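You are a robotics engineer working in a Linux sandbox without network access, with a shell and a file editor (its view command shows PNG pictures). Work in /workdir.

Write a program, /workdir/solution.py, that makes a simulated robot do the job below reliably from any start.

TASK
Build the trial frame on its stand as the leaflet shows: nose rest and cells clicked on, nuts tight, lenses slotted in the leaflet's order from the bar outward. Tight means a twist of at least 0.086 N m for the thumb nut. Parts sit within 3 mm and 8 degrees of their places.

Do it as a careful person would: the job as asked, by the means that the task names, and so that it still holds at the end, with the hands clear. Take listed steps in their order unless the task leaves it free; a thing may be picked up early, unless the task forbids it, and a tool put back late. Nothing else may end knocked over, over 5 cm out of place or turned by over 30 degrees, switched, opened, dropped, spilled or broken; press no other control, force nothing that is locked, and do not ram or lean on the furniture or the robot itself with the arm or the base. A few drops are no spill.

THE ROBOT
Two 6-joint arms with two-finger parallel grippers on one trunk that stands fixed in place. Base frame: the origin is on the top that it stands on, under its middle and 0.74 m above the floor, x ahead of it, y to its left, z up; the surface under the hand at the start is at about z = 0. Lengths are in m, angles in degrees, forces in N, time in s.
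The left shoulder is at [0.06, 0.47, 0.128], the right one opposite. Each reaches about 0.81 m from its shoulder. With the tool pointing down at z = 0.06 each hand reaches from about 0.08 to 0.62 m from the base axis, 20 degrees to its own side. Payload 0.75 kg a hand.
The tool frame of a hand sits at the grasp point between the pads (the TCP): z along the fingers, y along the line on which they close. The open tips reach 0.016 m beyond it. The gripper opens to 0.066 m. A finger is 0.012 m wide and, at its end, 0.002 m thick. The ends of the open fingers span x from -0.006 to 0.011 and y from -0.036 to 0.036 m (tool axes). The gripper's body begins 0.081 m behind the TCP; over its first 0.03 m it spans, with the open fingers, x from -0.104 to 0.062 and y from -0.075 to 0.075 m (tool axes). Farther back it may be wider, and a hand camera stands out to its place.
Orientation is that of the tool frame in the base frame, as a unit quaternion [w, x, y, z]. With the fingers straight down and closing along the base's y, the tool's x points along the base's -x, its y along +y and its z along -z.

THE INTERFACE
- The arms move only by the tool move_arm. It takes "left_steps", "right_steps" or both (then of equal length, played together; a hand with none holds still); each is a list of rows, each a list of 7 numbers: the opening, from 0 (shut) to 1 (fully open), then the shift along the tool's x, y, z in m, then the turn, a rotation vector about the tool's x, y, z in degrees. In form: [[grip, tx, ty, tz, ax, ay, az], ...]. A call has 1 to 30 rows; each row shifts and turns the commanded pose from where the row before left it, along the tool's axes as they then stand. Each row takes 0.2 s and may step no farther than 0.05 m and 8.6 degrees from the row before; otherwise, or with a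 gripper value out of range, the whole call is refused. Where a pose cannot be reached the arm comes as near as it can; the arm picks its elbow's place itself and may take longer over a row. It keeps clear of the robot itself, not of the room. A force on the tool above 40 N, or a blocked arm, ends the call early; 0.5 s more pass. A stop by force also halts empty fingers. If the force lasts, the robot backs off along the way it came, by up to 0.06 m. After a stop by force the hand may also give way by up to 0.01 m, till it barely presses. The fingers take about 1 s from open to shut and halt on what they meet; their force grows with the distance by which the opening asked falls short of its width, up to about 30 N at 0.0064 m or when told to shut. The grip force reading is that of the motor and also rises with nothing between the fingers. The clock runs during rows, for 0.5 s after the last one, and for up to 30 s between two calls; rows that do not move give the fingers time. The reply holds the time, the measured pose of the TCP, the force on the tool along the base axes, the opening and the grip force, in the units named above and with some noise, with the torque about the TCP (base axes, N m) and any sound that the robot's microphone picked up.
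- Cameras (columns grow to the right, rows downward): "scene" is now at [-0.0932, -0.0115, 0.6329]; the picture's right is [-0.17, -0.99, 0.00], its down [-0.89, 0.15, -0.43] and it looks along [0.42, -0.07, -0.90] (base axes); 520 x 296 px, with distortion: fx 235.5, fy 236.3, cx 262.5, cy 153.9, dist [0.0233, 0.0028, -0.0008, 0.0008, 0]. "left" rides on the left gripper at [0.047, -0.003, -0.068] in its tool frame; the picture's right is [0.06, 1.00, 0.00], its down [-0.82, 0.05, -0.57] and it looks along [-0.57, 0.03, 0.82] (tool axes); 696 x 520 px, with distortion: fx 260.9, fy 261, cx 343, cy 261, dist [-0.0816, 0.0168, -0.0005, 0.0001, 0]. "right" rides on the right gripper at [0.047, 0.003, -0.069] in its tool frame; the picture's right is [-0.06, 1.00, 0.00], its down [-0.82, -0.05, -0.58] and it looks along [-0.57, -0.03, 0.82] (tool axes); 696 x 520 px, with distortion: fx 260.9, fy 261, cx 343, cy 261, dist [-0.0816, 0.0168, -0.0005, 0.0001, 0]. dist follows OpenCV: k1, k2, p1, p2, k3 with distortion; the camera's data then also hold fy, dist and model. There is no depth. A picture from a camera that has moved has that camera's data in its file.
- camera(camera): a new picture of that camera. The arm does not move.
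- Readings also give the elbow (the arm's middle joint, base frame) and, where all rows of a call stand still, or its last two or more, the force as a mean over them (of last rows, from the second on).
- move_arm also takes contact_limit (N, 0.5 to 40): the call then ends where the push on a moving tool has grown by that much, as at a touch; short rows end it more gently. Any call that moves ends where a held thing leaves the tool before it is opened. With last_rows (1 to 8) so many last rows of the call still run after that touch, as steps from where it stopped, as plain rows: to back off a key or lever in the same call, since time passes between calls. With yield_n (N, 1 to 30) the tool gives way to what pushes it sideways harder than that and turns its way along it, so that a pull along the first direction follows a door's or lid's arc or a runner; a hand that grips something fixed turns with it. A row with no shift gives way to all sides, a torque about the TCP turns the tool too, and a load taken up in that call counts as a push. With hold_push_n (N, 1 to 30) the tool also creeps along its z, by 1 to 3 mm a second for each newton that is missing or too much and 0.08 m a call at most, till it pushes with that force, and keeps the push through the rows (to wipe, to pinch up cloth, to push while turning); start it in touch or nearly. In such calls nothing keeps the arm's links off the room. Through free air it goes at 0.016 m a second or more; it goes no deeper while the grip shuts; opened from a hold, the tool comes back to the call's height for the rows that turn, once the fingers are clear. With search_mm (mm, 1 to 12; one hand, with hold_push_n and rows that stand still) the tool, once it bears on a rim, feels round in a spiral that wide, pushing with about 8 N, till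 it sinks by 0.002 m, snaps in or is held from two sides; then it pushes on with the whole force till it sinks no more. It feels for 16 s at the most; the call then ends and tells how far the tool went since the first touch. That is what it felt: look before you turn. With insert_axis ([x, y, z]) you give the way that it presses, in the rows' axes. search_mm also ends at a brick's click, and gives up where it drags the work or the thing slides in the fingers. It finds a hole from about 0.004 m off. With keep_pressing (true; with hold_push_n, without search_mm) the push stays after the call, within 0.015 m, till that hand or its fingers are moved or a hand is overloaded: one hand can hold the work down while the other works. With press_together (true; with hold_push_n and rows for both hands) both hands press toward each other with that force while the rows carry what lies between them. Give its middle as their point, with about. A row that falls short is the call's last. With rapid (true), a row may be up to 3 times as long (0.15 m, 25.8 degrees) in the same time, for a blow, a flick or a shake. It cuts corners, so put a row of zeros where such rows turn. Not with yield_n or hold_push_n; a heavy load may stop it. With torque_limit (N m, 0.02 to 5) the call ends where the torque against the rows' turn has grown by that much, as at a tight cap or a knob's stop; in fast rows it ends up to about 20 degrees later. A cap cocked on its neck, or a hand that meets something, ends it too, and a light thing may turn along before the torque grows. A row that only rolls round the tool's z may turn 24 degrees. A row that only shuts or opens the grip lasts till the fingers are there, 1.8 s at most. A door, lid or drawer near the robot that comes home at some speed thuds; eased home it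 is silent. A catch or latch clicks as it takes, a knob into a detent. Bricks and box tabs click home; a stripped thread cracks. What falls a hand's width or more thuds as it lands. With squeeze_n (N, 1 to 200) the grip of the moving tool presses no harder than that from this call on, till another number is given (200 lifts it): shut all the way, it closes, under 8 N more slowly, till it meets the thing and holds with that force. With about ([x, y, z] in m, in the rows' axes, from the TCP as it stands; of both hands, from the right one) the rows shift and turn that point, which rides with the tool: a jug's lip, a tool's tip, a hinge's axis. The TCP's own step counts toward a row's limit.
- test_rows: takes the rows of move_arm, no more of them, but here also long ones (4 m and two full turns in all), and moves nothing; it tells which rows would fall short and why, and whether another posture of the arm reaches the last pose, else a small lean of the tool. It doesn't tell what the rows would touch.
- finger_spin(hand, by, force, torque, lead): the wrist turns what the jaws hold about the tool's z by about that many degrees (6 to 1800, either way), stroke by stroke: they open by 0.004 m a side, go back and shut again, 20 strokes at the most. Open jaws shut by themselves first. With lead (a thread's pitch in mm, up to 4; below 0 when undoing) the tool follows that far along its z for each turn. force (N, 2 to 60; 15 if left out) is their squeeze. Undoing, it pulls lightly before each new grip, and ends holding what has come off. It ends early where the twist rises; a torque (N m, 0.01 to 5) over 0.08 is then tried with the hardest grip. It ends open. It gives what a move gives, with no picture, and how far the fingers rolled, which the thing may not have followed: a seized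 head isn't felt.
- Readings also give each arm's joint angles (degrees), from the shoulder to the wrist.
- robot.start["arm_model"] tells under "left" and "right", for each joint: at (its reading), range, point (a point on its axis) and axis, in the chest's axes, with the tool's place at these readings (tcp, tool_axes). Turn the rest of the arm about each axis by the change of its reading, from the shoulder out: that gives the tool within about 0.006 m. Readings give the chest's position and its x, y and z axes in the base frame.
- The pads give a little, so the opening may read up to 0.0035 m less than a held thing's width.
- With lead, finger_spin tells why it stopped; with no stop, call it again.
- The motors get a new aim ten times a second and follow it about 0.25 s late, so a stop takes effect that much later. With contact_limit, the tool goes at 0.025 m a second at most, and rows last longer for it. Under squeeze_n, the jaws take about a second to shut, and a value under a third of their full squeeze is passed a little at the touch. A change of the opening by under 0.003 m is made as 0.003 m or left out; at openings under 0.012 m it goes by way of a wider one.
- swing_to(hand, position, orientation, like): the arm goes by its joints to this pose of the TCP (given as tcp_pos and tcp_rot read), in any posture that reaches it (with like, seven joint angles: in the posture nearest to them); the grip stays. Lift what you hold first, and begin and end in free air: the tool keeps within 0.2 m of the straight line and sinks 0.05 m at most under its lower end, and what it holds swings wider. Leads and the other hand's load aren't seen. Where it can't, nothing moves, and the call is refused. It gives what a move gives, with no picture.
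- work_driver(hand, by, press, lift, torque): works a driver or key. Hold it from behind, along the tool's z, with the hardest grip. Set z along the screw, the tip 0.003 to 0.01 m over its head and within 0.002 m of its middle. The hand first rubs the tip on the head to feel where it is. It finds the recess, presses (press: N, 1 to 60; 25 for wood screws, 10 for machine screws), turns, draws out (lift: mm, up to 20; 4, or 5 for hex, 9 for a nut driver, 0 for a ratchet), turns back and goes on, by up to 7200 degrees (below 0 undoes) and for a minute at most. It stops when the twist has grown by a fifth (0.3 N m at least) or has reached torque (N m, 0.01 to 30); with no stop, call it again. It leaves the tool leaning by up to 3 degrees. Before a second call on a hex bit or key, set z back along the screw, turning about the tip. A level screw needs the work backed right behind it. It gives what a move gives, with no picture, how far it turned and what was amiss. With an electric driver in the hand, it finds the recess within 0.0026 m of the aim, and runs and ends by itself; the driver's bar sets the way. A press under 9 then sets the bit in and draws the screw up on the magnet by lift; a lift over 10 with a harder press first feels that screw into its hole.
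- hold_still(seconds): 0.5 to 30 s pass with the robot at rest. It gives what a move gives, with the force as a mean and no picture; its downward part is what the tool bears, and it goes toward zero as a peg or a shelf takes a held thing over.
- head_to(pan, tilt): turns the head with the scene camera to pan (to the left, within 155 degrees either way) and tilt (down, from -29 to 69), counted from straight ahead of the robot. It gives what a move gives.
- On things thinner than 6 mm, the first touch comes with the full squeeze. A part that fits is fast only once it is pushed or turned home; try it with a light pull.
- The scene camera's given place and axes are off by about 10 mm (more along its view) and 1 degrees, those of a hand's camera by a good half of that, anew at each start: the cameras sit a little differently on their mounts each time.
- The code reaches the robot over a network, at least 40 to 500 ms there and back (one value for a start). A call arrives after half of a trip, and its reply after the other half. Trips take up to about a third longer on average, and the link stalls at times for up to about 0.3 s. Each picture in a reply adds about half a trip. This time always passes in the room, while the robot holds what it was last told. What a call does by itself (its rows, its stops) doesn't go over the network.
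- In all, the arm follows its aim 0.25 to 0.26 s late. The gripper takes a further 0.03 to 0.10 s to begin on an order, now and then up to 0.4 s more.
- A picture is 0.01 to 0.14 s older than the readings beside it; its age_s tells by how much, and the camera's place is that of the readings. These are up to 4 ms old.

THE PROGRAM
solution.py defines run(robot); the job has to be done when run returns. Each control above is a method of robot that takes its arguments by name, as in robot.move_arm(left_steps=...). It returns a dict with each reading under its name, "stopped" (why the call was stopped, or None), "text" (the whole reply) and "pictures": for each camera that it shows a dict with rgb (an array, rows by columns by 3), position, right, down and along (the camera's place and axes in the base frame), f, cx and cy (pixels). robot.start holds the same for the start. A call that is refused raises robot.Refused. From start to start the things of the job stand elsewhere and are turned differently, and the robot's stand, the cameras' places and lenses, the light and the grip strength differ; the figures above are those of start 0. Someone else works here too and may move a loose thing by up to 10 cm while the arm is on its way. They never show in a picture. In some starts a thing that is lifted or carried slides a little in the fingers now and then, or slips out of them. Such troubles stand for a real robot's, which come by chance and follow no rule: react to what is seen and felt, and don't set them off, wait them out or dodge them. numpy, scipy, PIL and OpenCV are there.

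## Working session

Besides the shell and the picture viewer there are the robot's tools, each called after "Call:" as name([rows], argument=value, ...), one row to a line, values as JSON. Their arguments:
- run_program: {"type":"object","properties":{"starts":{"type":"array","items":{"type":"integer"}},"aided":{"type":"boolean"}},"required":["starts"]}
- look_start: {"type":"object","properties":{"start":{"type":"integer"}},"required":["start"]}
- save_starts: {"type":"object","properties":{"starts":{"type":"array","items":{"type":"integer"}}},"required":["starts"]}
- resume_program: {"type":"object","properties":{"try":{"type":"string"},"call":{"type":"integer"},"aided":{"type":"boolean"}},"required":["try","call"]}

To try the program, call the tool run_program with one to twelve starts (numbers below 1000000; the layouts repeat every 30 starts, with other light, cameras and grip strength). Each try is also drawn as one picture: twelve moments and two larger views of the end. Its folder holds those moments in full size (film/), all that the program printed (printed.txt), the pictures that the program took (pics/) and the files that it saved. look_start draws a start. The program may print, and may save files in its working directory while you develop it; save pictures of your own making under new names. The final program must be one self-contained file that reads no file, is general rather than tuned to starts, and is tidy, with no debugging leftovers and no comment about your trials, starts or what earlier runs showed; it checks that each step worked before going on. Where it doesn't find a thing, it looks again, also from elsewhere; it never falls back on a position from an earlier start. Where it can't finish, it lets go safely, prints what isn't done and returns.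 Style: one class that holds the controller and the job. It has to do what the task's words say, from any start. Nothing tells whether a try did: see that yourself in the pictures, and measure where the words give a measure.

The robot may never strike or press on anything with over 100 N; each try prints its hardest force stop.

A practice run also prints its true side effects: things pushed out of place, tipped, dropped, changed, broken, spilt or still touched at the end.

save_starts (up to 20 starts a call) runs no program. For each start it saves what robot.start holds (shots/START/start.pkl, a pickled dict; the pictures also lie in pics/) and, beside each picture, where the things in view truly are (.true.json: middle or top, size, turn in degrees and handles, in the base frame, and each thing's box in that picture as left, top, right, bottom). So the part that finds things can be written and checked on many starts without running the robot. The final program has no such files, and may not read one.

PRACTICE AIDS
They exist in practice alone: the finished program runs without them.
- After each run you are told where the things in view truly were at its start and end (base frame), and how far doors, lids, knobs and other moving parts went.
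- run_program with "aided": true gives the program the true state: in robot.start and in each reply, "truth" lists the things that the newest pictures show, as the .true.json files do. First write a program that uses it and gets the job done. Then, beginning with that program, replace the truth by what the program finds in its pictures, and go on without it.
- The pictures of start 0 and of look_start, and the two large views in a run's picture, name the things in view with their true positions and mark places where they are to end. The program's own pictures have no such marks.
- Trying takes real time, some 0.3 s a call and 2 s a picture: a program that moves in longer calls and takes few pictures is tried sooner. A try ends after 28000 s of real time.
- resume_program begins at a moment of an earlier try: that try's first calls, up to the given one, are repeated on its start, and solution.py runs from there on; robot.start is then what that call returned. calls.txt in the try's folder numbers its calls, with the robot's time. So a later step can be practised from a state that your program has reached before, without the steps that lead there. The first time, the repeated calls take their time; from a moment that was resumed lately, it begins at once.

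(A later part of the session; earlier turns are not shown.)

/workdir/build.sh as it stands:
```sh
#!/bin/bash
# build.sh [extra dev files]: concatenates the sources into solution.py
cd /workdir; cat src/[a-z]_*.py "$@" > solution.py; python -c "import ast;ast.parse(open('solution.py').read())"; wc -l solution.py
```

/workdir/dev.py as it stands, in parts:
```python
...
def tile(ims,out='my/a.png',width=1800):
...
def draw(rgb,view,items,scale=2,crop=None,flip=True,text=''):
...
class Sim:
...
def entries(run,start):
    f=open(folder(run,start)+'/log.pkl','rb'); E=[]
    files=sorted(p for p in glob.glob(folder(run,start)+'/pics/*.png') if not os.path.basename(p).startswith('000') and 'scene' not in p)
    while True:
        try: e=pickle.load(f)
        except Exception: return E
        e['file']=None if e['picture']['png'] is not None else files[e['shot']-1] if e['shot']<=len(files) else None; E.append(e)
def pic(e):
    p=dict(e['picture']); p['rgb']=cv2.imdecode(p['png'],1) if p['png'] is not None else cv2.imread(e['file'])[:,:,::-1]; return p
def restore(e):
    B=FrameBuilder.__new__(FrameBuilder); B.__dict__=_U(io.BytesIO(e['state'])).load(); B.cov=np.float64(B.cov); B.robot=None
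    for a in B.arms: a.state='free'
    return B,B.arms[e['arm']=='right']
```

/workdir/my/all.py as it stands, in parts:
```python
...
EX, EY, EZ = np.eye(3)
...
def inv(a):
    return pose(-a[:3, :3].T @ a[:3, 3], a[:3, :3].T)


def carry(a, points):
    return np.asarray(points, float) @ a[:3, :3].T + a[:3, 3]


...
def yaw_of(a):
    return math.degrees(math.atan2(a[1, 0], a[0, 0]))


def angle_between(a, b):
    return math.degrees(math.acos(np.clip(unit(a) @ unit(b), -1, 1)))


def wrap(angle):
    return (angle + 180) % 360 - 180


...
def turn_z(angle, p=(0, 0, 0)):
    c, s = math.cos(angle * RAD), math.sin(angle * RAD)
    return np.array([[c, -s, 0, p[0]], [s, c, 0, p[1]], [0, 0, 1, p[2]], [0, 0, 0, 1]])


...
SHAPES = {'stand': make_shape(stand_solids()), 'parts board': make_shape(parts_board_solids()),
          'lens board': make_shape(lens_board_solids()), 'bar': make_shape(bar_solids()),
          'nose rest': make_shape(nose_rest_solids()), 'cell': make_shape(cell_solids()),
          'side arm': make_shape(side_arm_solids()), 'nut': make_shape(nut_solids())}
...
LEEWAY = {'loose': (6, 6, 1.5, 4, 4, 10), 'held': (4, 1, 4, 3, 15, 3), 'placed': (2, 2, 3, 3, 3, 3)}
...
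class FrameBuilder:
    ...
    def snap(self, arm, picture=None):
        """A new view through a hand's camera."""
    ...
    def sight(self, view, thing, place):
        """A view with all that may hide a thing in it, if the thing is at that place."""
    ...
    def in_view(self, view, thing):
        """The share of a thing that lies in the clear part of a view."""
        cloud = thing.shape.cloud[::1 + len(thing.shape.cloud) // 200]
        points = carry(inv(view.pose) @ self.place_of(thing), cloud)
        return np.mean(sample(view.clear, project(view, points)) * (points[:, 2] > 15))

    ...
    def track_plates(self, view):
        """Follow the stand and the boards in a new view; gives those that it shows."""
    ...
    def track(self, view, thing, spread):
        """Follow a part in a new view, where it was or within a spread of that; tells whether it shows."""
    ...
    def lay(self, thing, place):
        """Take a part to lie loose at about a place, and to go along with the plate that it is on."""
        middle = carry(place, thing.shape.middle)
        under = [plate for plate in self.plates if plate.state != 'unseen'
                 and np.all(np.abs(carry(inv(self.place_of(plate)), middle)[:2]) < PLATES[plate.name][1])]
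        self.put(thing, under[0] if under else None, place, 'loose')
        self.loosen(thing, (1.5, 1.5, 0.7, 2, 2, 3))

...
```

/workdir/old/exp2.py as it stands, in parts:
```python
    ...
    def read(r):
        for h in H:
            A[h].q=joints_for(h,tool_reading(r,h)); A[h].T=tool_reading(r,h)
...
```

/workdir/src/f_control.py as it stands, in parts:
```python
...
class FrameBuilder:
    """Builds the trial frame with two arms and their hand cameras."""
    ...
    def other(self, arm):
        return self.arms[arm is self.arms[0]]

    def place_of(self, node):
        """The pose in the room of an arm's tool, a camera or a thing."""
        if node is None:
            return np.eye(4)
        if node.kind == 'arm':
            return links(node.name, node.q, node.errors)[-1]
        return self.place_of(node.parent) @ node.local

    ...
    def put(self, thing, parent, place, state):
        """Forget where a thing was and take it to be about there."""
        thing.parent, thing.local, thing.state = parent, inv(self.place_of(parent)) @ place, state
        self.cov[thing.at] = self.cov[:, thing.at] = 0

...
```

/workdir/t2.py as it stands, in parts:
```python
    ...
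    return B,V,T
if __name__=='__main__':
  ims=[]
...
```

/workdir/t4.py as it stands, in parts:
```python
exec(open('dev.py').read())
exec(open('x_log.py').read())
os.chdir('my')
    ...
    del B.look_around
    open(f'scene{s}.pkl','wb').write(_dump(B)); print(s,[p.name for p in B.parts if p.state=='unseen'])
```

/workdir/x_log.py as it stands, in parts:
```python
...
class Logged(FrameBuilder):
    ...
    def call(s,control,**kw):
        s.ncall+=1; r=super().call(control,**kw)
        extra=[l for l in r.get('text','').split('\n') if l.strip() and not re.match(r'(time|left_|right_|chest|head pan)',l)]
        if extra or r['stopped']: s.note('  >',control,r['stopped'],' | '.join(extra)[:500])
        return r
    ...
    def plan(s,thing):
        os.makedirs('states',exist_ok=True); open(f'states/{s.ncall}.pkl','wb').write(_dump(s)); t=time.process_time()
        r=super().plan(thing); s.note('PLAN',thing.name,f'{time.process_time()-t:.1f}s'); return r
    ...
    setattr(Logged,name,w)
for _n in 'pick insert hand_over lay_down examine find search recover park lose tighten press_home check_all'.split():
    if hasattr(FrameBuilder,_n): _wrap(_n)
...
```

```bash
cd /workdir && cat > t5.py <<'E'
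exec(open('dev.py').read())
exec(open('x_log.py').read())
os.chdir('my')
def lean(T): return round(angle_between(T[:3,2],-EZ))
def rehearse(B):
    out=[]
    for th in B.parts:
        o=th.name.split()[-1][:4] if th.kind!='lens' else th.name[:3]; o+=':'; t=time.time()
        for k in range(8):
            try: st=FrameBuilder.plan(B,th)
            except Setback as e: o+='NOWAY'; break
            n,a=st.func.__name__,st.args
            if n=='pick':
                arm,_,g,turn,w=a; P=B.place_of(th)@turn; T=P@g.tool; o+=f'{arm.name[0].upper()}{lean(T)}'
            elif n=='hand_over':
                _,g,P=a; arm=B.other(th.parent); o+=f'>H'
            elif n=='lay_down':
                arm,_,P=a; o+=f'>T{lean(P@inv(th.local))} '; B.lay(th,P); continue
            else:
                arm,_,G=a; o+=f'>{lean(B.place_of(th.base)@G@inv(th.local))}'+(f'd{G[2,3]-th.goal[2,3]:.0f}' if th.kind=='lens' else ''); break
            B.put(th,arm,B.place_of(arm)@inv(g.tool),'held'); th.width=g.width
        B.put(th,th.base,B.place_of(th.base)@th.goal,'placed'); out.append(o+(f'({time.time()-t:.0f}s)' if time.time()-t>4 else ''))
    return ' '.join(out)
if __name__=='__main__':
  for s in [int(a) for a in sys.argv[1:]]:
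    B=Logged(Sim(s),open(f'scene{s}.pkl','rb').read()); print(s,B.stand.local[:2,3].round(),round(yaw_of(B.stand.local)),rehearse(B),flush=True)
E
python t5.py 0 1 2 3 4 6 > my/o1.txt 2>&1 & python t5.py 9 12 19 20 21 24; wait; cat my/o1.txt
```

```text
Traceback (most recent call last):
  File "/workdir/t5.py", line 26, in <module>
    B=Logged(Sim(s),open(f'scene{s}.pkl','rb').read()); print(s,B.stand.local[:2,3].round(),round(yaw_of(B.stand.local)),rehearse(B),flush=True)
                                                                                                                         ~~~~~~~~^^^
  File "/workdir/t5.py", line 20, in rehearse
    arm,_,G=a; o+=f'>{lean(B.place_of(th.base)@G@inv(th.local))}'+(f'd{G[2,3]-th.goal[2,3]:.0f}' if th.kind=='lens' else ''); break
    ^^^^^^^
ValueError: too many values to unpack (expected 3)Traceback (most recent call last):
  File "/workdir/t5.py", line 26, in <module>
    B=Logged(Sim(s),open(f'scene{s}.pkl','rb').read()); print(s,B.stand.local[:2,3].round(),round(yaw_of(B.stand.local)),rehearse(B),flush=True)
                                                                                                                         ~~~~~~~~^^^
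  File "/workdir/t5.py", line 20, in rehearse
    arm,_,G=a; o+=f'>{lean(B.place_of(th.base)@G@inv(th.local))}'+(f'd{G[2,3]-th.goal[2,3]:.0f}' if th.kind=='lens' else ''); break
    ^^^^^^^
ValueError: too many values to unpack (expected 3)
```

```bash
cd /workdir && sed -i "s/n,a=st.func.__name__,st.args/a=st.args; n='pick' if len(a)==5 else 'hand_over' if a[0] is th else 'lay_down' if st.func==B.lay_down else 'insert'/" t5.py; python t5.py 0 1 2 3 4 6 > my/o1.txt 2>&1 & python t5.py 9 12 19 20 21 24; wait; cat my/o1.txt
```

```text
9 [223. -30.] -174 bar:R1>0 rest:NOWAY cell:L18>H>0 cell:L13>H>0 arm:L13>15 arm:L1>0 nut:NOWAY nut:L1>0 red:R4>0d9 bla:R3>0d9 yel:R4>0d9 blu:R3>0d9 gre:R3>0d9 whi:R3>0d9
12 [320.  12.] -10 bar:R1>0 rest:L13>T9 R51>45 cell:L0>0 cell:L2>H>H>0(10s) arm:L1>0 arm:NOWAY nut:L4>0 nut:L7>15 red:R4>0d9(5s) bla:R3>0d9 yel:R3>0d9 blu:R3>0d9 gre:R3>0d9 whi:R3>0d9
19 [333.  26.] 6 bar:R2>0 rest:NOWAY cell:L0>0 cell:L2>H>0 arm:L1>0 arm:L5>0 nut:L1>0 nut:NOWAY red:R3>0d9 bla:R3>0d9 yel:R2>0d9 blu:R3>0d9 gre:R3>0d9 whi:R3>0d9
20 [335.   9.] -92 bar:R1>0 rest:NOWAY cell:L19>H>H>0(12s) cell:L16>H>0 arm:L2>0 arm:L38>30 nut:L14>0 nut:L7>15 red:R4>0d9 bla:R3>0d9 yel:R4>0d9 blu:R3>0d9 gre:R8>0d9 whi:R3>0d9
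21 [283. -38.] -93 bar:R2>0 rest:NOWAY cell:L0>0 cell:L0>0 arm:L1>0 arm:L13>H>15 nut:L3>0 nut:L18>15 red:R3>0d9 bla:R3>0d9 yel:R4>0d9 blu:R3>0d9 gre:R4>0d9 whi:R3>0d9
24 [316.  26.] -29 bar:R1>0 rest:L1>0 cell:L0>0 cell:L1>0 arm:L2>0 arm:L8>0 nut:L1>0 nut:L17>15 red:R4>0d9 bla:R3>0d9 yel:R4>0d9 blu:R3>0d9 gre:R4>0d9 whi:R3>0d9
0 [290.  13.] 15 bar:R0>0 rest:NOWAY(6s) cell:L0>0 cell:L3>H>H>0(12s) arm:L1>0 arm:L1>0 nut:L9>0 nut:L3>0 red:R3>0d9 bla:R4>0d9 yel:R3>0d9 blu:R3>0d9 gre:R3>0d9 whi:R3>0d9
1 [237. -29.] -12 bar:R1>0 rest:L19>T21 R36>60 cell:L0>0 cell:NOWAY arm:L1>0 arm:L1>0 nut:L4>0 nut:NOWAY red:R3>0d9 bla:R3>0d9 yel:R6>0d9 blu:R3>0d9 gre:R6>0d9 whi:R3>0d9
2 [344.  16.] 77 bar:R2>0 rest:L48>45 cell:L15>15 cell:L1>0 arm:L18>15 arm:L1>0 nut:L13>15 nut:L6>0 red:R4>0d9 bla:R18>15d9 yel:R3>0d9 blu:R18>15d9 gre:R4>0d9 whi:R18>15d9
3 [347.  19.] 74 bar:R15>15 rest:NOWAY cell:L2>H>H>30(8s) cell:L12>H>H>0(5s) arm:L1>0 arm:L0>0 nut:L14>15 nut:L2>0 red:R4>0d9 bla:R15>15d9 yel:R3>0d9 blu:R18>15d9 gre:R3>0d9 whi:R19>15d9
4 [236.  22.] -158 bar:R1>0 rest:L7>T6 L51>45 cell:L3>H>H>0(15s) cell:L1>H>H>0(15s) arm:L1>0 arm:L0>0 nut:L1>0 nut:L2>0 red:R12>15d8 bla:NOWAY yel:R13>15d9 blu:R3>0d9 gre:R17>15d9 whi:R3>0d9
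6 [242. -76.] 156 bar:R3>0 rest:L2>T6 L51>45 cell:L15>15 cell:L4>H>0 arm:L29>30 arm:L14>0 nut:L13>15 nut:L3>0 red:R4>0d9 bla:R2>0d9 yel:R3>0d9 blu:R3>0d9 gre:R3>0d9 whi:R3>0d9
```

```bash
cd /workdir && ./build.sh x_log.py
```

```text
2054 solution.py
```

Call:
run_program(starts=[16,24,2], aided=true)

```text
start 16: the program ran to its end; ended at 983 s after 583 calls; force stops 0; side effects: none; picture: runs/018_start16/film.png
truly, at the start (base frame, m): trial frame stand middle [0.291, 0.031, 0.041], turned 91.0 degrees; bridge bar middle [0.401, -0.195, 0.032], turned -85.0 degrees; side arm middle [0.338, 0.341, 0.033], turned -92.0 degrees; side arm middle [0.337, 0.303, 0.033], turned -92.0 degrees; minus sphere lens middle [0.331, -0.199, 0.038], turned -85.0 degrees; plus sphere lens middle [0.266, -0.142, 0.038], turned -85.0 degrees; minus cylinder lens middle [0.276, -0.265, 0.038], turned -85.0 degrees; plus cylinder lens middle [0.325, -0.137, 0.038], turned -85.0 degrees; filter lens middle [0.271, -0.204, 0.038], turned -85.0 degrees; prism lens middle [0.336, -0.26, 0.038], turned -85.0 degrees; nose rest middle [0.267, 0.197, 0.04], turned -92.0 degrees; lens cell middle [0.401, 0.203, 0.042], turned -92.0 degrees; thumb nut middle [0.298, 0.27, 0.014], turned -52.0 degrees; lens cell middle [0.335, 0.206, 0.042], turned -92.0 degrees; thumb nut middle [0.37, 0.27, 0.014], turned 1.0 degrees; frame parts board middle [0.336, 0.261, 0.035], turned -92.0 degrees
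truly, at the end (base frame, m): trial frame stand middle [0.291, 0.031, 0.041], turned 91.0 degrees; bridge bar middle [0.324, 0.029, 0.08], turned 93.0 degrees; side arm middle [0.256, 0.094, 0.075], turned 94.0 degrees; side arm middle [0.261, -0.04, 0.072], turned 89.0 degrees; minus sphere lens middle [0.331, -0.199, 0.038], turned -85.0 degrees; plus sphere lens middle [0.266, -0.142, 0.038], turned -85.0 degrees; minus cylinder lens middle [0.276, -0.265, 0.038], turned -85.0 degrees; plus cylinder lens middle [0.325, -0.137, 0.038], turned -85.0 degrees; filter lens middle [0.271, -0.204, 0.038], turned -85.0 degrees; prism lens middle [0.336, -0.26, 0.038], turned -85.0 degrees; nose rest middle [0.317, 0.028, 0.067], turned 93.0 degrees; lens cell middle [0.331, 0.06, 0.05], turned 94.0 degrees; thumb nut middle [0.298, 0.27, 0.014], turned -52.0 degrees; lens cell middle [0.334, -0.004, 0.053], turned 93.0 degrees; thumb nut middle [0.369, 0.27, 0.014], turned 1.0 degrees; orange t-shirt middle [0.302, 0.487, 0.028], its own corners (two of the hem, then the upper outer ends) [[0.239, 0.505, 0.002], [0.267, 0.418, 0.002], [0.298, 0.391, 0.001], [0.258, 0.569, 0.001]], the middle of its top edge [0.401, 0.466, 0.002], 20% lying open

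start 24: the program ran to its end; ended at 1157 s after 639 calls; force stops 0; side effects: none; picture: runs/018_start24/film.png
truly, at the start (base frame, m): trial frame stand middle [0.313, 0.022, 0.041], turned -29.0 degrees; bridge bar middle [0.384, -0.207, 0.032], turned -90.0 degrees; side arm middle [0.32, 0.344, 0.033], turned -93.0 degrees; side arm middle [0.405, 0.292, 0.01], turned -87.0 degrees; minus sphere lens middle [0.314, -0.205, 0.038], turned -90.0 degrees; plus sphere lens middle [0.254, -0.143, 0.038], turned -90.0 degrees; minus cylinder lens middle [0.254, -0.267, 0.038], turned -90.0 degrees; plus cylinder lens middle [0.314, -0.143, 0.038], turned -90.0 degrees; filter lens middle [0.254, -0.205, 0.038], turned -90.0 degrees; prism lens middle [0.314, -0.267, 0.038], turned -90.0 degrees; nose rest middle [0.248, 0.201, 0.04], turned -93.0 degrees; lens cell middle [0.382, 0.206, 0.042], turned -93.0 degrees; thumb nut middle [0.239, 0.303, 0.014], turned -169.0 degrees; lens cell middle [0.316, 0.209, 0.042], turned -93.0 degrees; thumb nut middle [0.283, 0.264, 0.014], turned -93.0 degrees; trial lens board middle [0.322, -0.207, 0.012], turned -90.0 degrees
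truly, at the end (base frame, m): trial frame stand middle [0.313, 0.022, 0.041], turned -30.0 degrees; bridge bar middle [0.298, -0.003, 0.076], turned -30.0 degrees; side arm middle [0.275, 0.096, 0.067], turned -24.0 degrees; side arm middle [0.39, 0.017, 0.067], turned -30.0 degrees; minus sphere lens middle [0.313, -0.205, 0.038], turned -90.0 degrees; plus sphere lens middle [0.254, -0.143, 0.038], turned -90.0 degrees; minus cylinder lens middle [0.253, -0.267, 0.038], turned -90.0 degrees; plus cylinder lens middle [0.314, -0.143, 0.038], turned -90.0 degrees; filter lens middle [0.254, -0.205, 0.038], turned -90.0 degrees; prism lens middle [0.313, -0.267, 0.038], turned -90.0 degrees; nose rest middle [0.301, 0.002, 0.062], turned -29.0 degrees; lens cell middle [0.32, -0.03, 0.05], turned -30.0 degrees; thumb nut middle [0.24, 0.302, 0.014], turned -169.0 degrees; lens cell middle [0.241, -0.039, 0.019], turned -32.0 degrees; thumb nut middle [0.237, 0.031, 0.089], turned 13.0 degrees; trial lens board middle [0.321, -0.207, 0.012], turned -90.0 degrees

start 2: the program ran to its end; ended at 932 s after 377 calls; force stops 0; side effects: none; picture: runs/018_start2/film.png
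truly, at the start (base frame, m): trial frame stand middle [0.344, 0.017, 0.041], turned 77.0 degrees; bridge bar middle [0.379, -0.24, 0.032], turned -96.0 degrees; side arm middle [0.3, 0.327, 0.033], turned -86.0 degrees; side arm middle [0.303, 0.289, 0.033], turned -86.0 degrees; minus sphere lens middle [0.31, -0.231, 0.038], turned -96.0 degrees; plus sphere lens middle [0.256, -0.163, 0.038], turned -96.0 degrees; minus cylinder lens middle [0.244, -0.287, 0.038], turned -96.0 degrees; plus cylinder lens middle [0.316, -0.169, 0.038], turned -96.0 degrees; filter lens middle [0.25, -0.225, 0.038], turned -96.0 degrees; prism lens middle [0.303, -0.293, 0.038], turned -96.0 degrees; nose rest middle [0.225, 0.214, 0.016], turned -176.0 degrees; lens cell middle [0.379, 0.198, 0.042], turned -86.0 degrees; thumb nut middle [0.374, 0.248, 0.014], turned 131.0 degrees; lens cell middle [0.313, 0.193, 0.042], turned -86.0 degrees; thumb nut middle [0.317, 0.254, 0.014], turned 43.0 degrees; trial lens board middle [0.317, -0.234, 0.012], turned -96.0 degrees
truly, at the end (base frame, m): trial frame stand middle [0.344, 0.017, 0.041], turned 77.0 degrees; bridge bar middle [0.374, 0.011, 0.076], turned 78.0 degrees; side arm middle [0.3, 0.327, 0.033], turned -86.0 degrees; side arm middle [0.303, 0.289, 0.033], turned -86.0 degrees; minus sphere lens middle [0.31, -0.231, 0.038], turned -96.0 degrees; plus sphere lens middle [0.257, -0.163, 0.038], turned -96.0 degrees; minus cylinder lens middle [0.244, -0.287, 0.038], turned -96.0 degrees; plus cylinder lens middle [0.316, -0.169, 0.038], turned -96.0 degrees; filter lens middle [0.25, -0.225, 0.038], turned -96.0 degrees; prism lens middle [0.304, -0.293, 0.038], turned -96.0 degrees; nose rest middle [0.225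, 0.214, 0.016], turned -176.0 degrees; lens cell middle [0.379, 0.198, 0.042], turned -86.0 degrees; thumb nut middle [0.374, 0.248, 0.014], turned 131.0 degrees; lens cell middle [0.313, 0.193, 0.042], turned -86.0 degrees; thumb nut middle [0.317, 0.254, 0.014], turned 43.0 degrees; trial lens board middle [0.318, -0.234, 0.012], turned -96.0 degrees
```

```bash
cd /workdir; ls runs/018_start16 runs/018_start16/pics | head -20; cut -c1-330 runs/018_start24/log.txt | head -170
```

```text
runs/018_start16:
calls.txt
film
film.png
log.pkl
log.txt
pics
printed.txt
solution.py
states

runs/018_start16/pics:
000_left.json
000_left.png
000_right.json
000_right.png
000_scene.json
000_scene.png
003_right.json
003_right.png
     4 c2   > move_arm None right joints allow a turn about the tool's z of: [120.0, -220.0]
     4 c3 #1 R stand 39,69 n551; parts board 56,58+22 n438; lens board 26,33+14 n781
    10 c5   > move_arm None left joints allow a turn about the tool's z of: [220.0, -130.0]
    10 c6 #2 L !lens board 60,28+3 n168; !stand 54 n123
    10 c6 SEARCH [nose rest,left cell,right cell,left side arm,right side arm,left nut,right nut] [299.5 267. ] 180
    14 c7    > move_arm None left joints allow a turn about the tool's z of: [230.0, -110.0]
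    14 c8  #3 L parts board 54,39+7 n686 d9.3/3.8; stand 58,24+1 n712 d7.8/3.8; !lens board 52 n113
    18 c9    > move_arm None left joints allow a turn about the tool's z of: [310.0, -30.0]
    18 c10  #4 L parts board 60 n659 d1.5/0.4
    25 c11    > move_arm None left joints allow a turn about the tool's z of: [70.0, -270.0]
    27 c12    > move_arm None left joints allow a turn about the tool's z of: [40.0, -300.0]
    27 c13  #5 L parts board 59 n586 d1.6/0.4; stand 65 n358 d2.9/0.4; lens board 56 n283 d4.7/0.4
    27 c13  best nose rest 1 0.49 [253.1 203.2  39.6] up [0. 0. 1.]
    27 c13  best left cell 1 0.45 [320.6 211.1  42.4] up [-0.  0.  1.]
    27 c13  best left cell 1 0.43 [386.4 208.7  42.5] up [-0.  0.  1.]
    27 c13  best right cell 1 0.45 [320.6 211.1  42.4] up [-0.  0.  1.]
    27 c13  best right cell 1 0.43 [386.4 208.7  42.5] up [-0.  0.  1.]
    27 c13  best left side arm 1 0.47 [323.9 347.   33.4] up [-0. -0.  1.]
    27 c13  best right side arm 1 0.47 [323.9 347.   33.4] up [-0. -0.  1.]
    27 c13  best left nut 1 0.63 [286.9 265.8  13.9] up [-0.  0.  1.]
    27 c13  best right nut 1 0.63 [286.9 265.8  13.9] up [-0.  0.  1.]
    27 c13  best right side arm 24 0.64 [408.7 295.    8.4] up [0.  0.1 1. ]
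    27 c13  best right nut 24 0.52 [243.5 304.4  14.5] up [0.1 0.1 1. ]
    27 c13 SEARCH [bar,red lens,black lens,yellow lens,blue lens,green lens,white lens] [ 329.5 -205.1] 150
    32 c14    > move_arm None right joints allow a turn about the tool's z of: [110.0, -230.0]
    32 c15  #6 R lens board 65 n1156 d0.9/0.2; stand 70 n438 d1.2/0.2
    36 c16    > move_arm None right joints allow a turn about the tool's z of: [30.0, -310.0]
    36 c17  #7 R lens board 66 n1058 d0.9/0.0
    42 c18    > move_arm None right joints allow a turn about the tool's z of: [230.0, -110.0]
    42 c19  #8 R stand 68 n488 d0.6/0.3; parts board 65 n229 d1.2/0.3; lens board 61 n1030 d0.5/0.3
    42 c19  best bar 1 0.52 [ 389.3 -203.9   32.4] up [0. 0. 1.]
    42 c19  best red lens 1 0.52 [ 319.9 -202.3   38. ] up [0.1 0.  1. ]
    42 c19  best black lens 1 0.55 [ 259.3 -141.2   37.9] up [0.1 0.  1. ]
    42 c19  best yellow lens 1 0.45 [ 260.3 -265.4   39.2] up [0.1 0.  1. ]
    42 c19  best blue lens 1 0.61 [ 319.3 -140.1   38.1] up [ 0.1 -0.   1. ]
    42 c19  best green lens 1 0.47 [ 259.8 -203.3   38.1] up [0.1 0.  1. ]
    42 c19  best white lens 1 0.36 [ 323.2 -143.8   38.6] up [ 0. -0.  1.]
    42 c19  best white lens 1 0.32 [ 323.7 -203.    37.6] up [-0. -0.  1.]
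    42 c19  best white lens 1 0.57 [ 320.  -264.4   38.5] up [0.1 0.  1. ]
    42 c19 PLAN bar 0.6s
    42 c19 PICK right bar grasp[ 0.  0. -4.]z[ 0.  0. -1.]y[0. 1. 0.] [0. 0. 0. 0. 0. 0.] 33.80
    49 c20    > move_arm None right joints allow a turn about the tool's z of: [40.0, -300.0]
    49 c21  #9 R lens board 71 n917 d1.1/0.1; bar 70,70 n407 d1.7/1.8
    52 c22    > move_arm None right joints allow a turn about the tool's z of: [50.0, -300.0]
    52 c23  #10 R lens board 67 n873 d1.0/0.1; bar 67,62 n418 d1.2/0.2
    53 c24    > move_arm None right joints allow a turn about the tool's z of: [50.0, -300.0]
    54 c25    > move_arm None right joints allow a turn about the tool's z of: [50.0, -300.0]
    55 c26    > move_arm None right joints allow a turn about the tool's z of: [40.0, -300.0]
    56 c27    > move_arm None right joints allow a turn about the tool's z of: [40.0, -300.0]
    57 c28    > move_arm None right joints allow a turn about the tool's z of: [50.0, -300.0]
    57 c28  aside [0.9]
    59 c29    > move_arm None right joints allow a turn about the tool's z of: [50.0, -300.0]
    60 c30    > move_arm None right joints allow a turn about the tool's z of: [40.0, -300.0]
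    60 c31    > move_arm None right joints allow a turn about the tool's z of: [40.0, -300.0]
    62 c32    > move_arm None right joints allow a turn about the tool's z of: [50.0, -300.0]
    62 c33    > move_arm None right joints allow a turn about the tool's z of: [40.0, -300.0]
    63 c34    > move_arm None right joints allow a turn about the tool's z of: [40.0, -300.0]
    63 c34  aside [1.1]
    65 c35    > move_arm None right joints allow a turn about the tool's z of: [50.0, -300.0]
    66 c36    > move_arm None right joints allow a turn about the tool's z of: [40.0, -300.0]
    67 c37    > move_arm None right joints allow a turn about the tool's z of: [50.0, -300.0]
    68 c38    > move_arm None right joints allow a turn about the tool's z of: [40.0, -300.0]
    69 c39    > move_arm None right joints allow a turn about the tool's z of: [50.0, -300.0]
    70 c40    > move_arm None right joints allow a turn about the tool's z of: [40.0, -300.0]
    70 c40  aside [0.3]
    71 c41    > move_arm None right joints allow a turn about the tool's z of: [40.0, -300.0]
    71 c41  opening 9.00
    72 c42    > move_arm None right joints allow a turn about the tool's z of: [40.0, -300.0]
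    72 c43  #11 R lens board 67 n861 d0.6/0.1; bar 69,69 n377 d0.9/1.5
    72 c43 PLAN bar 0.0s
    72 c43 INSERT right bar [  0. -30.  76.   0.   0.   0.]
    76 c44    > move_arm None right joints allow a turn about the tool's z of: [80.0, -260.0]
    76 c45  #12 R lens board 68 n550 d0.7/0.1; stand 77 n257 d0.9/0.2; bar 56,53 n365 d0.3/0.7
    78 c46    > move_arm None right joints allow a turn about the tool's z of: [80.0, -260.0]
    78 c47  #13 R lens board 70 n515 d0.3/0.1; stand 77 n251 d0.3/0.1; bar 54,51 n365 d0.0/0.3
    79 c48    > move_arm None right joints allow a turn about the tool's z of: [80.0, -260.0]
    80 c49    > move_arm None right joints allow a turn about the tool's z of: [80.0, -260.0]
    81 c50    > move_arm None right joints allow a turn about the tool's z of: [80.0, -260.0]
    82 c51    > move_arm None right joints allow a turn about the tool's z of: [80.0, -260.0]
    83 c52    > move_arm None right joints allow a turn about the tool's z of: [80.0, -260.0]
    83 c52  aside [0.6 0.7]
    84 c53    > move_arm None right joints allow a turn about the tool's z of: [80.0, -260.0]
    84 c54    > move_arm None right joints allow a turn about the tool's z of: [80.0, -260.0]
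    86 c55    > move_arm None right joints allow a turn about the tool's z of: [80.0, -260.0]
    86 c55  height 2.76
    86 c56  #14 R lens board 71 n437 d0.2/0.1; stand 72 n277 d0.4/0.1; bar 55,55 n367 d0.0/0.2
    86 c56  held off [ 0.2  0.3  2.7 -0.3  0.1  0. ]
    87 c57    > move_arm None right joints allow a turn about the tool's z of: [80.0, -260.0]
    88 c58    > move_arm None right joints allow a turn about the tool's z of: [80.0, -260.0]
    88 c59  #15 R lens board 69 n458 d0.4/0.1; stand 73 n315 d0.2/0.1; bar 61,65 n382 d0.8/0.5
    88 c59  placed off True [-0.3  0.3  0.5  0.4  0.2  0.1]
    88 c59 PLAN nose rest 1.2s
    88 c59 PICK left nose rest grasp[ 0.   0.  -1.5]z[ 0.  0. -1.]y[ 0. -1.  0.] [0. 0. 0. 0. 0. 0.] 40.70
    88 c59  PARK right
    94 c60     > move_arm None right joints allow a turn about the tool's z of: [80.0, -260.0]
   101 c61    > move_arm None left joints allow a turn about the tool's z of: [290.0, -50.0]
   102 c62    > move_arm None left joints allow a turn about the tool's z of: [310.0, -30.0]
   102 c63  #16 L parts board 75 n499 d0.5/0.1; nose rest 52,53 n136 d0.8/1.0
   104 c64    > move_arm None left joints allow a turn about the tool's z of: [310.0, -30.0]
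   104 c65  #17 L parts board 66 n618 d0.2/0.1; nose rest 54,53 n184 d0.6/0.4
   106 c66    > move_arm None left joints allow a turn about the tool's z of: [310.0, -30.0]
   107 c67    > move_arm None left joints allow a turn about the tool's z of: [310.0, -30.0]
   108 c68    > move_arm None left joints allow a turn about the tool's z of: [310.0, -30.0]
   108 c69    > move_arm None left joints allow a turn about the tool's z of: [310.0, -30.0]
   110 c70    > move_arm None left joints allow a turn about the tool's z of: [310.0, -30.0]
   110 c70  aside [0.3]
   111 c71    > move_arm None left joints allow a turn about the tool's z of: [310.0, -30.0]
   111 c71  opening 16.30
   112 c72    > move_arm None left joints allow a turn about the tool's z of: [310.0, -30.0]
   112 c73  #18 L parts board 67 n563 d0.5/0.1; nose rest 53,54 n195 d0.9/1.1
   112 c73 PLAN nose rest 0.0s
   112 c73 INSERT left nose rest [0. 0. 0. 0. 0. 0.]
   119 c74    > move_arm None left joints allow a turn about the tool's z of: [110.0, -230.0]
   122 c75    > move_arm None left joints allow a turn about the tool's z of: [20.0, -320.0]
   122 c76  #19 L stand 65 n593 d1.3/0.2; parts board 59 n427 d1.9/0.2; lens board 66 n652 d1.0/0.2; nose rest 40,41 n194 d0.1/0.4; bar 61,62 n260 d1.2/0.1
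   125 c77    > move_arm None left joints allow a turn about the tool's z of: [20.0, -320.0]
   125 c78  #20 L stand 60 n633 d0.4/0.1; lens board 66 n619 d0.7/0.1; parts board 55 n387 d0.7/0.1; nose rest 47,47 n195 d0.0/0.1; bar 56,58 n331 d0.5/0.5
   126 c79    > move_arm None left joints allow a turn about the tool's z of: [20.0, -320.0]
   127 c80    > move_arm None left joints allow a turn about the tool's z of: [20.0, -320.0]
   128 c81    > move_arm None left joints allow a turn about the tool's z of: [20.0, -320.0]
   129 c82    > move_arm None left joints allow a turn about the tool's z of: [20.0, -320.0]
   130 c83    > move_arm None left joints allow a turn about the tool's z of: [20.0, -320.0]
   130 c83  aside [0.3 0.3]
   131 c84    > move_arm None left joints allow a turn about the tool's z of: [20.0, -320.0]
   132 c85    > move_arm None left joints allow a turn about the tool's z of: [20.0, -320.0]
   133 c86    > move_arm None left joints allow a turn about the tool's z of: [20.0, -320.0]
   134 c87    > move_arm None left joints allow a turn about the tool's z of: [20.0, -320.0]
   135 c88    > move_arm None left joints allow a turn about the tool's z of: [20.0, -320.0]
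   135 c88  height -0.19
   136 c89    > move_arm None left joints allow a turn about the tool's z of: [20.0, -320.0]
   136 c89  press 1 -0.29 [ 0.6 -1.1 10.7]
   137 c90    > move_arm None left joints allow a turn about the tool's z of: [20.0, -320.0]
   137 c90  press 2 -0.37 [ 0.9 -2.  14.1]
   138 c91    > move_arm None left joints allow a turn about the tool's z of: [20.0, -320.0]
   138 c91  press 3 -0.45 [ 0.5 -3.7 14.8]
   139 c92    > move_arm None left joints allow a turn about the tool's z of: [20.0, -320.0]
   139 c92  press 4 -0.44 [ 0.4 -2.3 15.8]
   140 c93    > move_arm None left joints allow a turn about the tool's z of: [20.0, -320.0]
   140 c93  press 5 -0.54 [ 0.6 -1.5 17.2]
   141 c94    > move_arm None left joints allow a turn about the tool's z of: [20.0, -320.0]
   141 c94  press 6 -0.52 [-0.1 -0.2 17.2]
   142 c95    > move_arm None left joints allow a turn about the tool's z of: [20.0, -320.0]
   142 c95  press 7 -0.60 [ 0.   0.4 18.7]
   142 c96    > move_arm None left joints allow a turn about the tool's z of: [20.0, -320.0]
   142 c96  press 8 -0.61 [ 0.1  0.2 19. ]
   144 c97    > move_arm None left joints allow a turn about the tool's z of: [20.0, -320.0]
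   144 c97  press 9 -0.50 [-1.1  1.9 20.1]
   144 c98    > move_arm None left joints allow a turn about the tool's z of: [20.0, -320.0] | heard: snap
   144 c98  press 10 -1.39 [-1.5  2.5 21.9]
   145 c99    > move_arm None left joints allow a turn about the tool's z of: [20.0, -320.0]
   145 c99  press 11 -1.39 [-6.5 12.3 17.5]
   146 c100    > move_arm None left joints allow a turn about the tool's z of: [20.0, -320.0]
   146 c100  press 12 -1.41 [-3.9  8.6 20.5]
   147 c101    > move_arm None left joints allow a turn about the tool's z of: [20.0, -320.0]
   147 c101  press 13 -1.42 [-2.3  4.4 24.7]
   148 c102    > move_arm None left joints allow a turn about the tool's z of: [20.0, -320.0]
   148 c103  #21 L stand 59 n647 d0.5/0.1; parts board 49 n330 d0.6/0.1; lens board 68 n645 d0.6/0.1; nose rest 53,54 n156 d0.3/0.1; bar 25,53 n376 d8.8/1.5
   148 c103  held off [ 0.9  0.1  1.7 -0.5 -2.6 -0.2]
   150 c104    > move_arm None left joints allow a turn about the tool's z of: [20.0, -320.0]
   152 c105    > move_arm None left joints allow a turn about the tool's z of: [20.0, -320.0]
   152 c106  #22 L stand 56 n700 d0.4/0.1; lens board 66 n708 d0.3/0.1; parts board 53 n362 d0.6/0.1; bar 24,37 n350 d4.7/6.8; !nose rest 3,4 n185
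   152 c106  placed off False [0. 0. 0. 0. 0. 0.]
   152 c106 PLAN left cell 0.6s
   152 c106 PICK left left cell grasp[ 0.   0.  -1.5]z[ 0.  0. -1.]y[0. 1. 0.] [0. 0. 0. 0. 0. 0.] 40.70
   157 c107    > move_arm None left joints allow a turn about the tool's z of: [120.0, -220.0]
   157 c108  #23 L lens board 53 n242 d1.9/0.3; stand 57 n352 d1.1/0.3; parts board 80 n352 d1.0/0.3; left cell 50,50 n422 d1.5/0.4
   159 c109    > move_arm None left joints allow a turn about the tool's z of: [120.0, -220.0]
   159 c110  #24 L lens board 57 n202 d1.1/0.1; stand 60 n388 d0.8/0.1; parts board 79 n354 d0.9/0.1; left cell 50,50 n491 d0.8/0.1
   160 c111    > move_arm None left joints allow a turn about the tool's z of: [120.0, -220.0]
   161 c112    > move_arm None left joints allow a turn about the tool's z of: [120.0, -220.0]
```

```bash
cd /workdir && cat > lg.sh <<'E'
#!/bin/bash
# lg.sh run start [from call] [to call]: compact log
sed -E 's/(left|right) joints allow a turn[^|]*\|? ?//; s/(lens|parts) board [0-9,+]+ n[0-9]+ d[0-9]\.[0-9]\/0\.[0-9];? ?//g; s/ +/ /g' runs/$(printf %03d $1)_start$2/log.txt | grep -vE '> move_arm None *$' | awk -v a=${3:-0} -v b=${4:-99999} '{c=substr($2,2)+0} ($2!~/^c[0-9]/)||(c>=a&&c<=b)' | cut -d' ' -f3- | cut -c1-${W:-260}
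E
chmod +x lg.sh; sed -i "s/re.match(r'(time|left_|right_|chest|head pan)',l)/re.match(r'(time|left_|right_|chest|head pan|(left|right) joints allow)',l)/" x_log.py; ./lg.sh 18 24 107 | grep -vE 'press [1-9] |aside|best' | head -150
```

```text
c108 #23 L stand 57 n352 d1.1/0.3; left cell 50,50 n422 d1.5/0.4
c110 #24 L stand 60 n388 d0.8/0.1; left cell 50,50 n491 d0.8/0.1
c116 opening 16.00
c118 #25 L stand 49 n126 d0.5/0.1; left cell 53,53 n423 d0.5/0.2
c118 PLAN left cell 0.0s
c118 INSERT left left cell [-32. 0. 0. 0. 0. 0.]
c120 #26 L stand 67 n496 d1.3/0.1; left cell 55,55 n456 d0.1/0.3; !bar 29,34 n232
c122 #27 L stand 62 n665 d0.3/0.1; left cell 47,48 n459 d0.4/0.2; !bar 12,26 n249
c131 height 5.82
c141 press 10 1.10 [-4. -0.5 19.3]
c142 press 11 0.22 [-4.2 -1.5 22.7]
c143 press 12 0.14 [-5.3 -0.1 23.8]
c144 press 13 0.03 [-6.1 -0.4 25.9]
c146 #28 L stand 60 n683 d0.5/0.1; left cell 35,45 n364 d3.3/5.8; bar 14,37 n353 d2.3/4.5
c146 held off [ 2.8 -1.6 8.3 1.2 7.7 3.7]
c149 #29 L stand 64 n578 d0.4/0.1; !bar 29,30 n274; !left cell 25,32 n462
c149 placed off False [0. 0. 0. 0. 0. 0.]
c149 PLAN right cell 0.6s
c149 PICK left right cell grasp[ 0. 0. -1.5]z[ 0. 0. -1.]y[0. 1. 0.] [0. 0. 0. 0. 0. 0.] 40.70
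c151 #30 L stand 53 n352 d0.8/0.1; right cell 49,49 n432 d0.5/0.6
c153 #31 L stand 55 n390 d0.3/0.1; right cell 50,49 n490 d0.5/0.4
c159 opening 16.00
c161 #32 L stand 56 n326 d0.6/0.1; right cell 54,54 n414 d0.2/0.4
c161 PLAN right cell 0.0s
c161 INSERT left right cell [32. 0. 0. 0. 0. 0.]
c163 #33 L stand 72 n301 d0.6/0.1; right cell 52,52 n443 d0.2/0.5; bar 41,44 n273 d0.7/0.6
c165 #34 L stand 75 n338 d1.3/0.2; right cell 47,48 n446 d0.3/0.2; bar 32,41 n257 d4.6/2.0
c175 height -4.22
c185 press 10 -7.43 [ 2.3 -4.3 16.6]
c186 press 11 -7.44 [ 1.7 -3.2 17.1]
c187 press 12 -7.51 [ 1.3 -1. 17.5]
c188 press 13 -7.31 [ 0.6 -1.5 16.6]
c190 #35 L stand 64 n409 d0.4/0.1; right cell 42,41 n360 d0.5/1.0; bar 25,47 n255 d3.4/5.0
c190 held off [ 0.1 -0.1 5.4 -0.9 -4.2 -2.1]
c193 #36 L stand 70 n397 d0.3/0.0; bar 30,47 n306 d5.8/2.8; right cell 41,41 n385 d5.0/3.0
c193 placed off True [-0.9 -0.6 -0. -0.4 1.1 0.3]
c193 PLAN left side arm 0.5s
c193 PICK left left side arm grasp[ 0. 55. 5.5]z[ 0. -0. -1.]y[1. 0. 0.] [0. 0. 0. 0. 0. 0.] 32.80
c197 #37 L stand 71 n300 d0.6/0.2; left side arm 52,49 n203 d2.0/3.2
c199 #38 L stand 58 n168 d0.4/0.2; left side arm 56,58 n262 d1.5/1.6
c205 opening 8.00
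c207 #39 L stand 63 n220 d0.6/0.1; left side arm 58,59 n300 d2.2/2.1
c207 PLAN left side arm 0.0s
c207 INSERT left left side arm [-70. 0. 0. 0. 0. 0.]
c209 #40 L stand 71 n375 d0.6/0.1; left side arm 59,57 n299 d0.4/0.6; bar 39,44 n137 d0.8/0.9
c211 #41 L stand 66 n510 d0.6/0.1; left side arm 54,53 n298 d0.1/0.1; bar 43,47 n127 d0.8/0.6
c218 height 10.64
c219 #42 L stand 63 n608 d0.4/0.1; left side arm 51,53 n298 d0.4/0.6; bar 35,40 n114 d0.4/0.2
c219 held off [ 1. -0.3 11.4 -0.8 -0.5 0.1]
c222 #43 L stand 60 n578 d0.7/0.0; bar 39,37 n146 d0.8/0.2; !left side arm 11,21 n300
c222 placed off False [-0. 0. 0. 0. 0. 0.]
c222 EXAMINE right side arm
c224 #44 L stand 53 n245 d1.0/0.1
c226 #45 L stand 70 n370 d1.0/0.2; !lens board 50 n60
c228 #46 L 
c228 PLAN right side arm 0.5s
c228 PICK left right side arm grasp[ 0. 55. 5.5]z[ 0. -0. -1.]y[-1. 0. 0.] [0. 0. 0. 0. 0. 0.] 32.80
c230 #47 L right side arm 78 n191 d0.3/1.0
c232 #48 L right side arm 74 n250 d0.5/0.5
c244 opening 8.00
c246 #49 L right side arm 62,62 n218 d0.5/0.6
c246 PLAN right side arm 0.0s
c246 INSERT left right side arm [70. 0. 0. 0. 0. 0.]
c248 #50 L stand 66 n474 d0.6/0.1; right side arm 60,61 n218 d0.1/0.4; bar 47,45 n251 d0.7/0.3
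c250 #51 L stand 69 n510 d0.7/0.1; right side arm 62,62 n218 d0.1/0.2; bar 41,49 n291 d3.6/1.6
c268 height 8.66
c269 #52 L stand 70 n534 d0.6/0.1; right side arm 62,61 n220 d0.2/0.3; bar 53,54 n307 d0.8/1.1
c269 held off [-0.2 -0.8 9.1 1.3 0.3 -0.3]
c272 #53 L stand 63 n597 d0.1/0.1; bar 55,49 n271 d0.2/0.8; right side arm 60,51 n190 d1.3/1.2
c272 placed off True [-0.4 -0.6 0.1 -0.2 0.4 -0.4]
c272 PLAN left nut 1.8s
c272 PICK left left nut grasp[0. 0. 8.5]z[ 0. -0. -1.]y[1. 0. 0.] [ 0. 0. 0. 0. 0. 60.] 39.60
c275 #54 L stand 54 n173 d0.4/0.1; left nut 49,62 n40 d2.5/7.7
c277 #55 L stand 57 n138 d0.4/0.0; left nut 56,55 n63 d1.0/3.3
c289 opening 13.80
c291 #56 L stand 55 n232 d0.6/0.2; !lens board 50 n41; left nut 61,61 n42 d0.1/3.1
c291 PLAN left nut 0.0s
c291 INSERT left left nut [-70. 0. 3. 0. 0. 150.]
c293 #57 L stand 60 n448 d0.4/0.1; left nut 43,43 n42 d0.1/1.7; bar 39,42 n204 d1.0/0.5
c295 #58 L stand 58 n541 d0.2/0.1; left nut 50,51 n42 d0.0/0.6; bar 39,43 n212 d0.3/0.4
c304 height 2.63
c305 #59 L stand 58 n591 d0.2/0.1; left nut 38,37 n42 d0.2/0.9; bar 35,42 n134 d0.2/0.1
c305 held off [ 0.6 0.5 2.9 -0.1 1.3 149.9]
c306 > finger_spin None fingers rolled: 430.0 | strokes: 4
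c307 > finger_spin the grip shut on nothing fingers rolled: 0.0 | strokes: 0 | stopped: the grip shut on nothing
c308 > finger_spin the jaws are shut, and hold nothing fingers rolled: 0.0 | strokes: 0 | stopped: the jaws are shut, and hold nothing
c309 > finger_spin the jaws are shut, and hold nothing fingers rolled: 0.0 | strokes: 0 | stopped: the jaws are shut, and hold nothing
c311 > move_arm None left hand out of reach, approached as far as the arm can: row 17 (row 17: joint 6 at its end (1 is at the shoulder); short by 0.003 m and 3.0 degrees) | 
c312 #60 L stand 63 n466 d0.5/0.1; bar 45,55 n242 d1.6/2.6; left nut 47,49 n57 d3.2/2.0
c312 placed off True [ 0.3 0.3 2.3 -0.8 -1.1 -0. ]
c312 EXAMINE right nut
c312 LOSE right nut
c312 FIND right nut
c312 SEARCH [right nut] [242.2 305.4] 130
c313 > move_arm None left hand out of reach, approached as far as the arm can: row 1 (row 1: joint 6 at its end (1 is at the shoulder); short by 0.001 m and 8.0 degrees) | 
c316 #61 L stand 65 n383 d0.4/0.1
c318 #62 L stand 67 n289 d0.7/0.1
c320 #63 L stand 63 n383 d0.6/0.1
c320 EXAMINE right nut
c320 LOSE right nut
c320 SEARCH [right nut] [320. 267.5] 170
c322 #64 L stand 63 n526 d0.6/0.1; !lens board 19 n13
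c324 #65 L 
c327 #66 L stand 68 n258 d0.1/0.1; 
c327 SEARCH [right nut] [150 240] 150
c329 #67 L stand 57 n256 d1.0/0.1; 
c331 #68 L stand 59 n180 d0.5/0.1
c333 #69 L stand 65 n199 d0.8/0.1
c333 SEARCH [right nut] [380 240] 150
c335 #70 L stand 47 n149 d0.6/0.1
c337 #71 L stand 71 n262 d0.9/0.1
c339 #72 L stand 62 n396 d0.7/0.1; !lens board 50 n35
c339 SEARCH [right nut] [316. 25.3] 170
c341 #73 L stand 65 n457 d0.7/0.1
c343 #74 L stand 61 n539 d0.3/0.1; 
c345 #75 L stand 58 n440 d0.6/0.1
c345 SEARCH [right nut] [150 0] 150
c345 PARK left
c349 #76 R stand 63 n411 d0.6/0.1; 
c351 #77 R stand 64 n328 d0.5/0.1
c351 PARK right
c354 #78 L stand 69 n473 d0.9/0.1; 
c354 SEARCH [right nut] [380 0] 150
c356 #79 L stand 65 n286 d0.4/0.1; 
c358 #80 L stand 60 n550 d0.7/0.1; 
c358 PARK left
c361 #81 R stand 68 n578 d0.9/0.1
c361 SEARCH [right nut] [ 326.2 -204. ] 170
c363 #82 R stand 58 n345 d1.2/0.1; 
c365 #83 R stand 69 n339 d0.6/0.1
c367 #84 R 
c367 SEARCH [right nut] [ 150 -240] 150
c369 #85 R 
c371 #86 R stand 51 n167 d0.6/0.1; 
c373 #87 R stand 65 n194 d1.7/0.2
c373 SEARCH [right nut] [ 380 -240] 150
c375 #88 R stand 63 n344 d0.9/0.1; 
c377 #89 R stand 64 n451 d1.2/0.1; 
c379 #90 R stand 68 n376 d0.7/0.2
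c379 the right nut is nowhere to be seen
c379 RECOVER
c379 FIND right nut
c379 SEARCH [right nut] [241.4 305.2] 130
c381 #91 L stand 68 n287 d0.5/0.0
c383 #92 L stand 66 n389 d0.4/0.1
c385 #93 L stand 62 n371 d0.9/0.2
c385 EXAMINE right nut
c385 LOSE right nut
c385 SEARCH [right nut] [319.5 267.1] 170
c387 #94 L stand 62 n525 d0.5/0.1
```

```bash
cd /workdir && cat > v.py <<'E'
# v.py run start shots... : pictures with the models after replaying the look; prints the truth of things on the stand
exec(open('dev.py').read())
run,s=int(sys.argv[1]),int(sys.argv[2]); E={e['shot']:e for e in entries(run,s)}; ims=[]
TN={'bridge bar':'bar','lens cell':'cell','thumb nut':'nut','nose rest':'nose rest','side arm':'side arm','minus sphere lens':'red lens','plus sphere lens':'black lens','minus cylinder lens':'yellow lens','plus cylinder lens':'blue lens','filter lens':'green lens','prism lens':'white lens'}
Z=float(os.environ.get('Z',1.3)); box_=[int(x) for x in os.environ.get('BOX','150,20,550,330').split(',')]
for a in sys.argv[3:]:
    e=E[int(a.rstrip('r'))]; B,arm=restore(e); p=pic(e); v=B.snap(arm,p)
    if a[-1]!='r':
        B.track_plates(v)
        for t in B.parts:
            if t.state in('held','placed'): B.track(v,t,LEEWAY[t.state])
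    items=[] if a[-1]=='r' else [(t.shape,B.place_of(t),B.sight(v,t,B.place_of(t))[1]) for t in B.things if t.state!='unseen' and B.in_view(v,t)>0 and (t in B.parts or os.environ.get('P'))]
    im=draw(p['rgb'],v,items,Z,flip=False); x0,y0,x1,y1=[int(k*Z) for k in box_]; im=np.ascontiguousarray(im[y0:y1,x0:x1][::-1,::-1]); cv2.putText(im,a,(3,14),0,0.5,(255,0,255),1); ims.append(im)
    T=e['truth'] or []; S=[t for t in T if t['name']=='trial frame stand']
    if S and os.environ.get('T','1')=='1':
        S=turn_z(S[0]['yaw'],np.array(S[0]['centre'])*(1000,1000,0)); o=[]
        for t in T:
            if t['name'] in TN:
                c=carry(inv(S),np.array(t['centre'])*1000)
                if abs(c[0])<100 and abs(c[1])<90: o.append(f"{TN[t['name']]} {(c-SHAPES[TN[t['name']]].middle-(0,-30,76)).round().astype(int)} y{wrap(t['yaw']-yaw_of(S)):.0f} t{t['tilt']}")
        print(a,'; '.join(o))
tile(ims,width=int(os.environ.get('WIDTH',1600)))
E
python v.py 18 24 20r 21r 22r 27r 28r 29r
```

```text
20r bar [0 0 0] y0 t0; nose rest [ 1  7 28] y1 t1
21r bar [ 1 -1 11] y0 t1; nose rest [ 2 -1 11] y0 t1
22r bar [ 2  8 -2] y-1 t137; nose rest [  2 -11  18] y-1 t137
27r bar [2 5 1] y0 t85; nose rest [  2 -14   8] y0 t85; cell [-30  -3  36] y-1 t6
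28r bar [1 4 3] y-3 t3; nose rest [0 5 4] y-3 t3; cell [-29   5  16] y1 t3
29r bar [1 4 3] y-3 t3; nose rest [0 4 4] y-2 t3; cell [-31   7  14] y-3 t10
```

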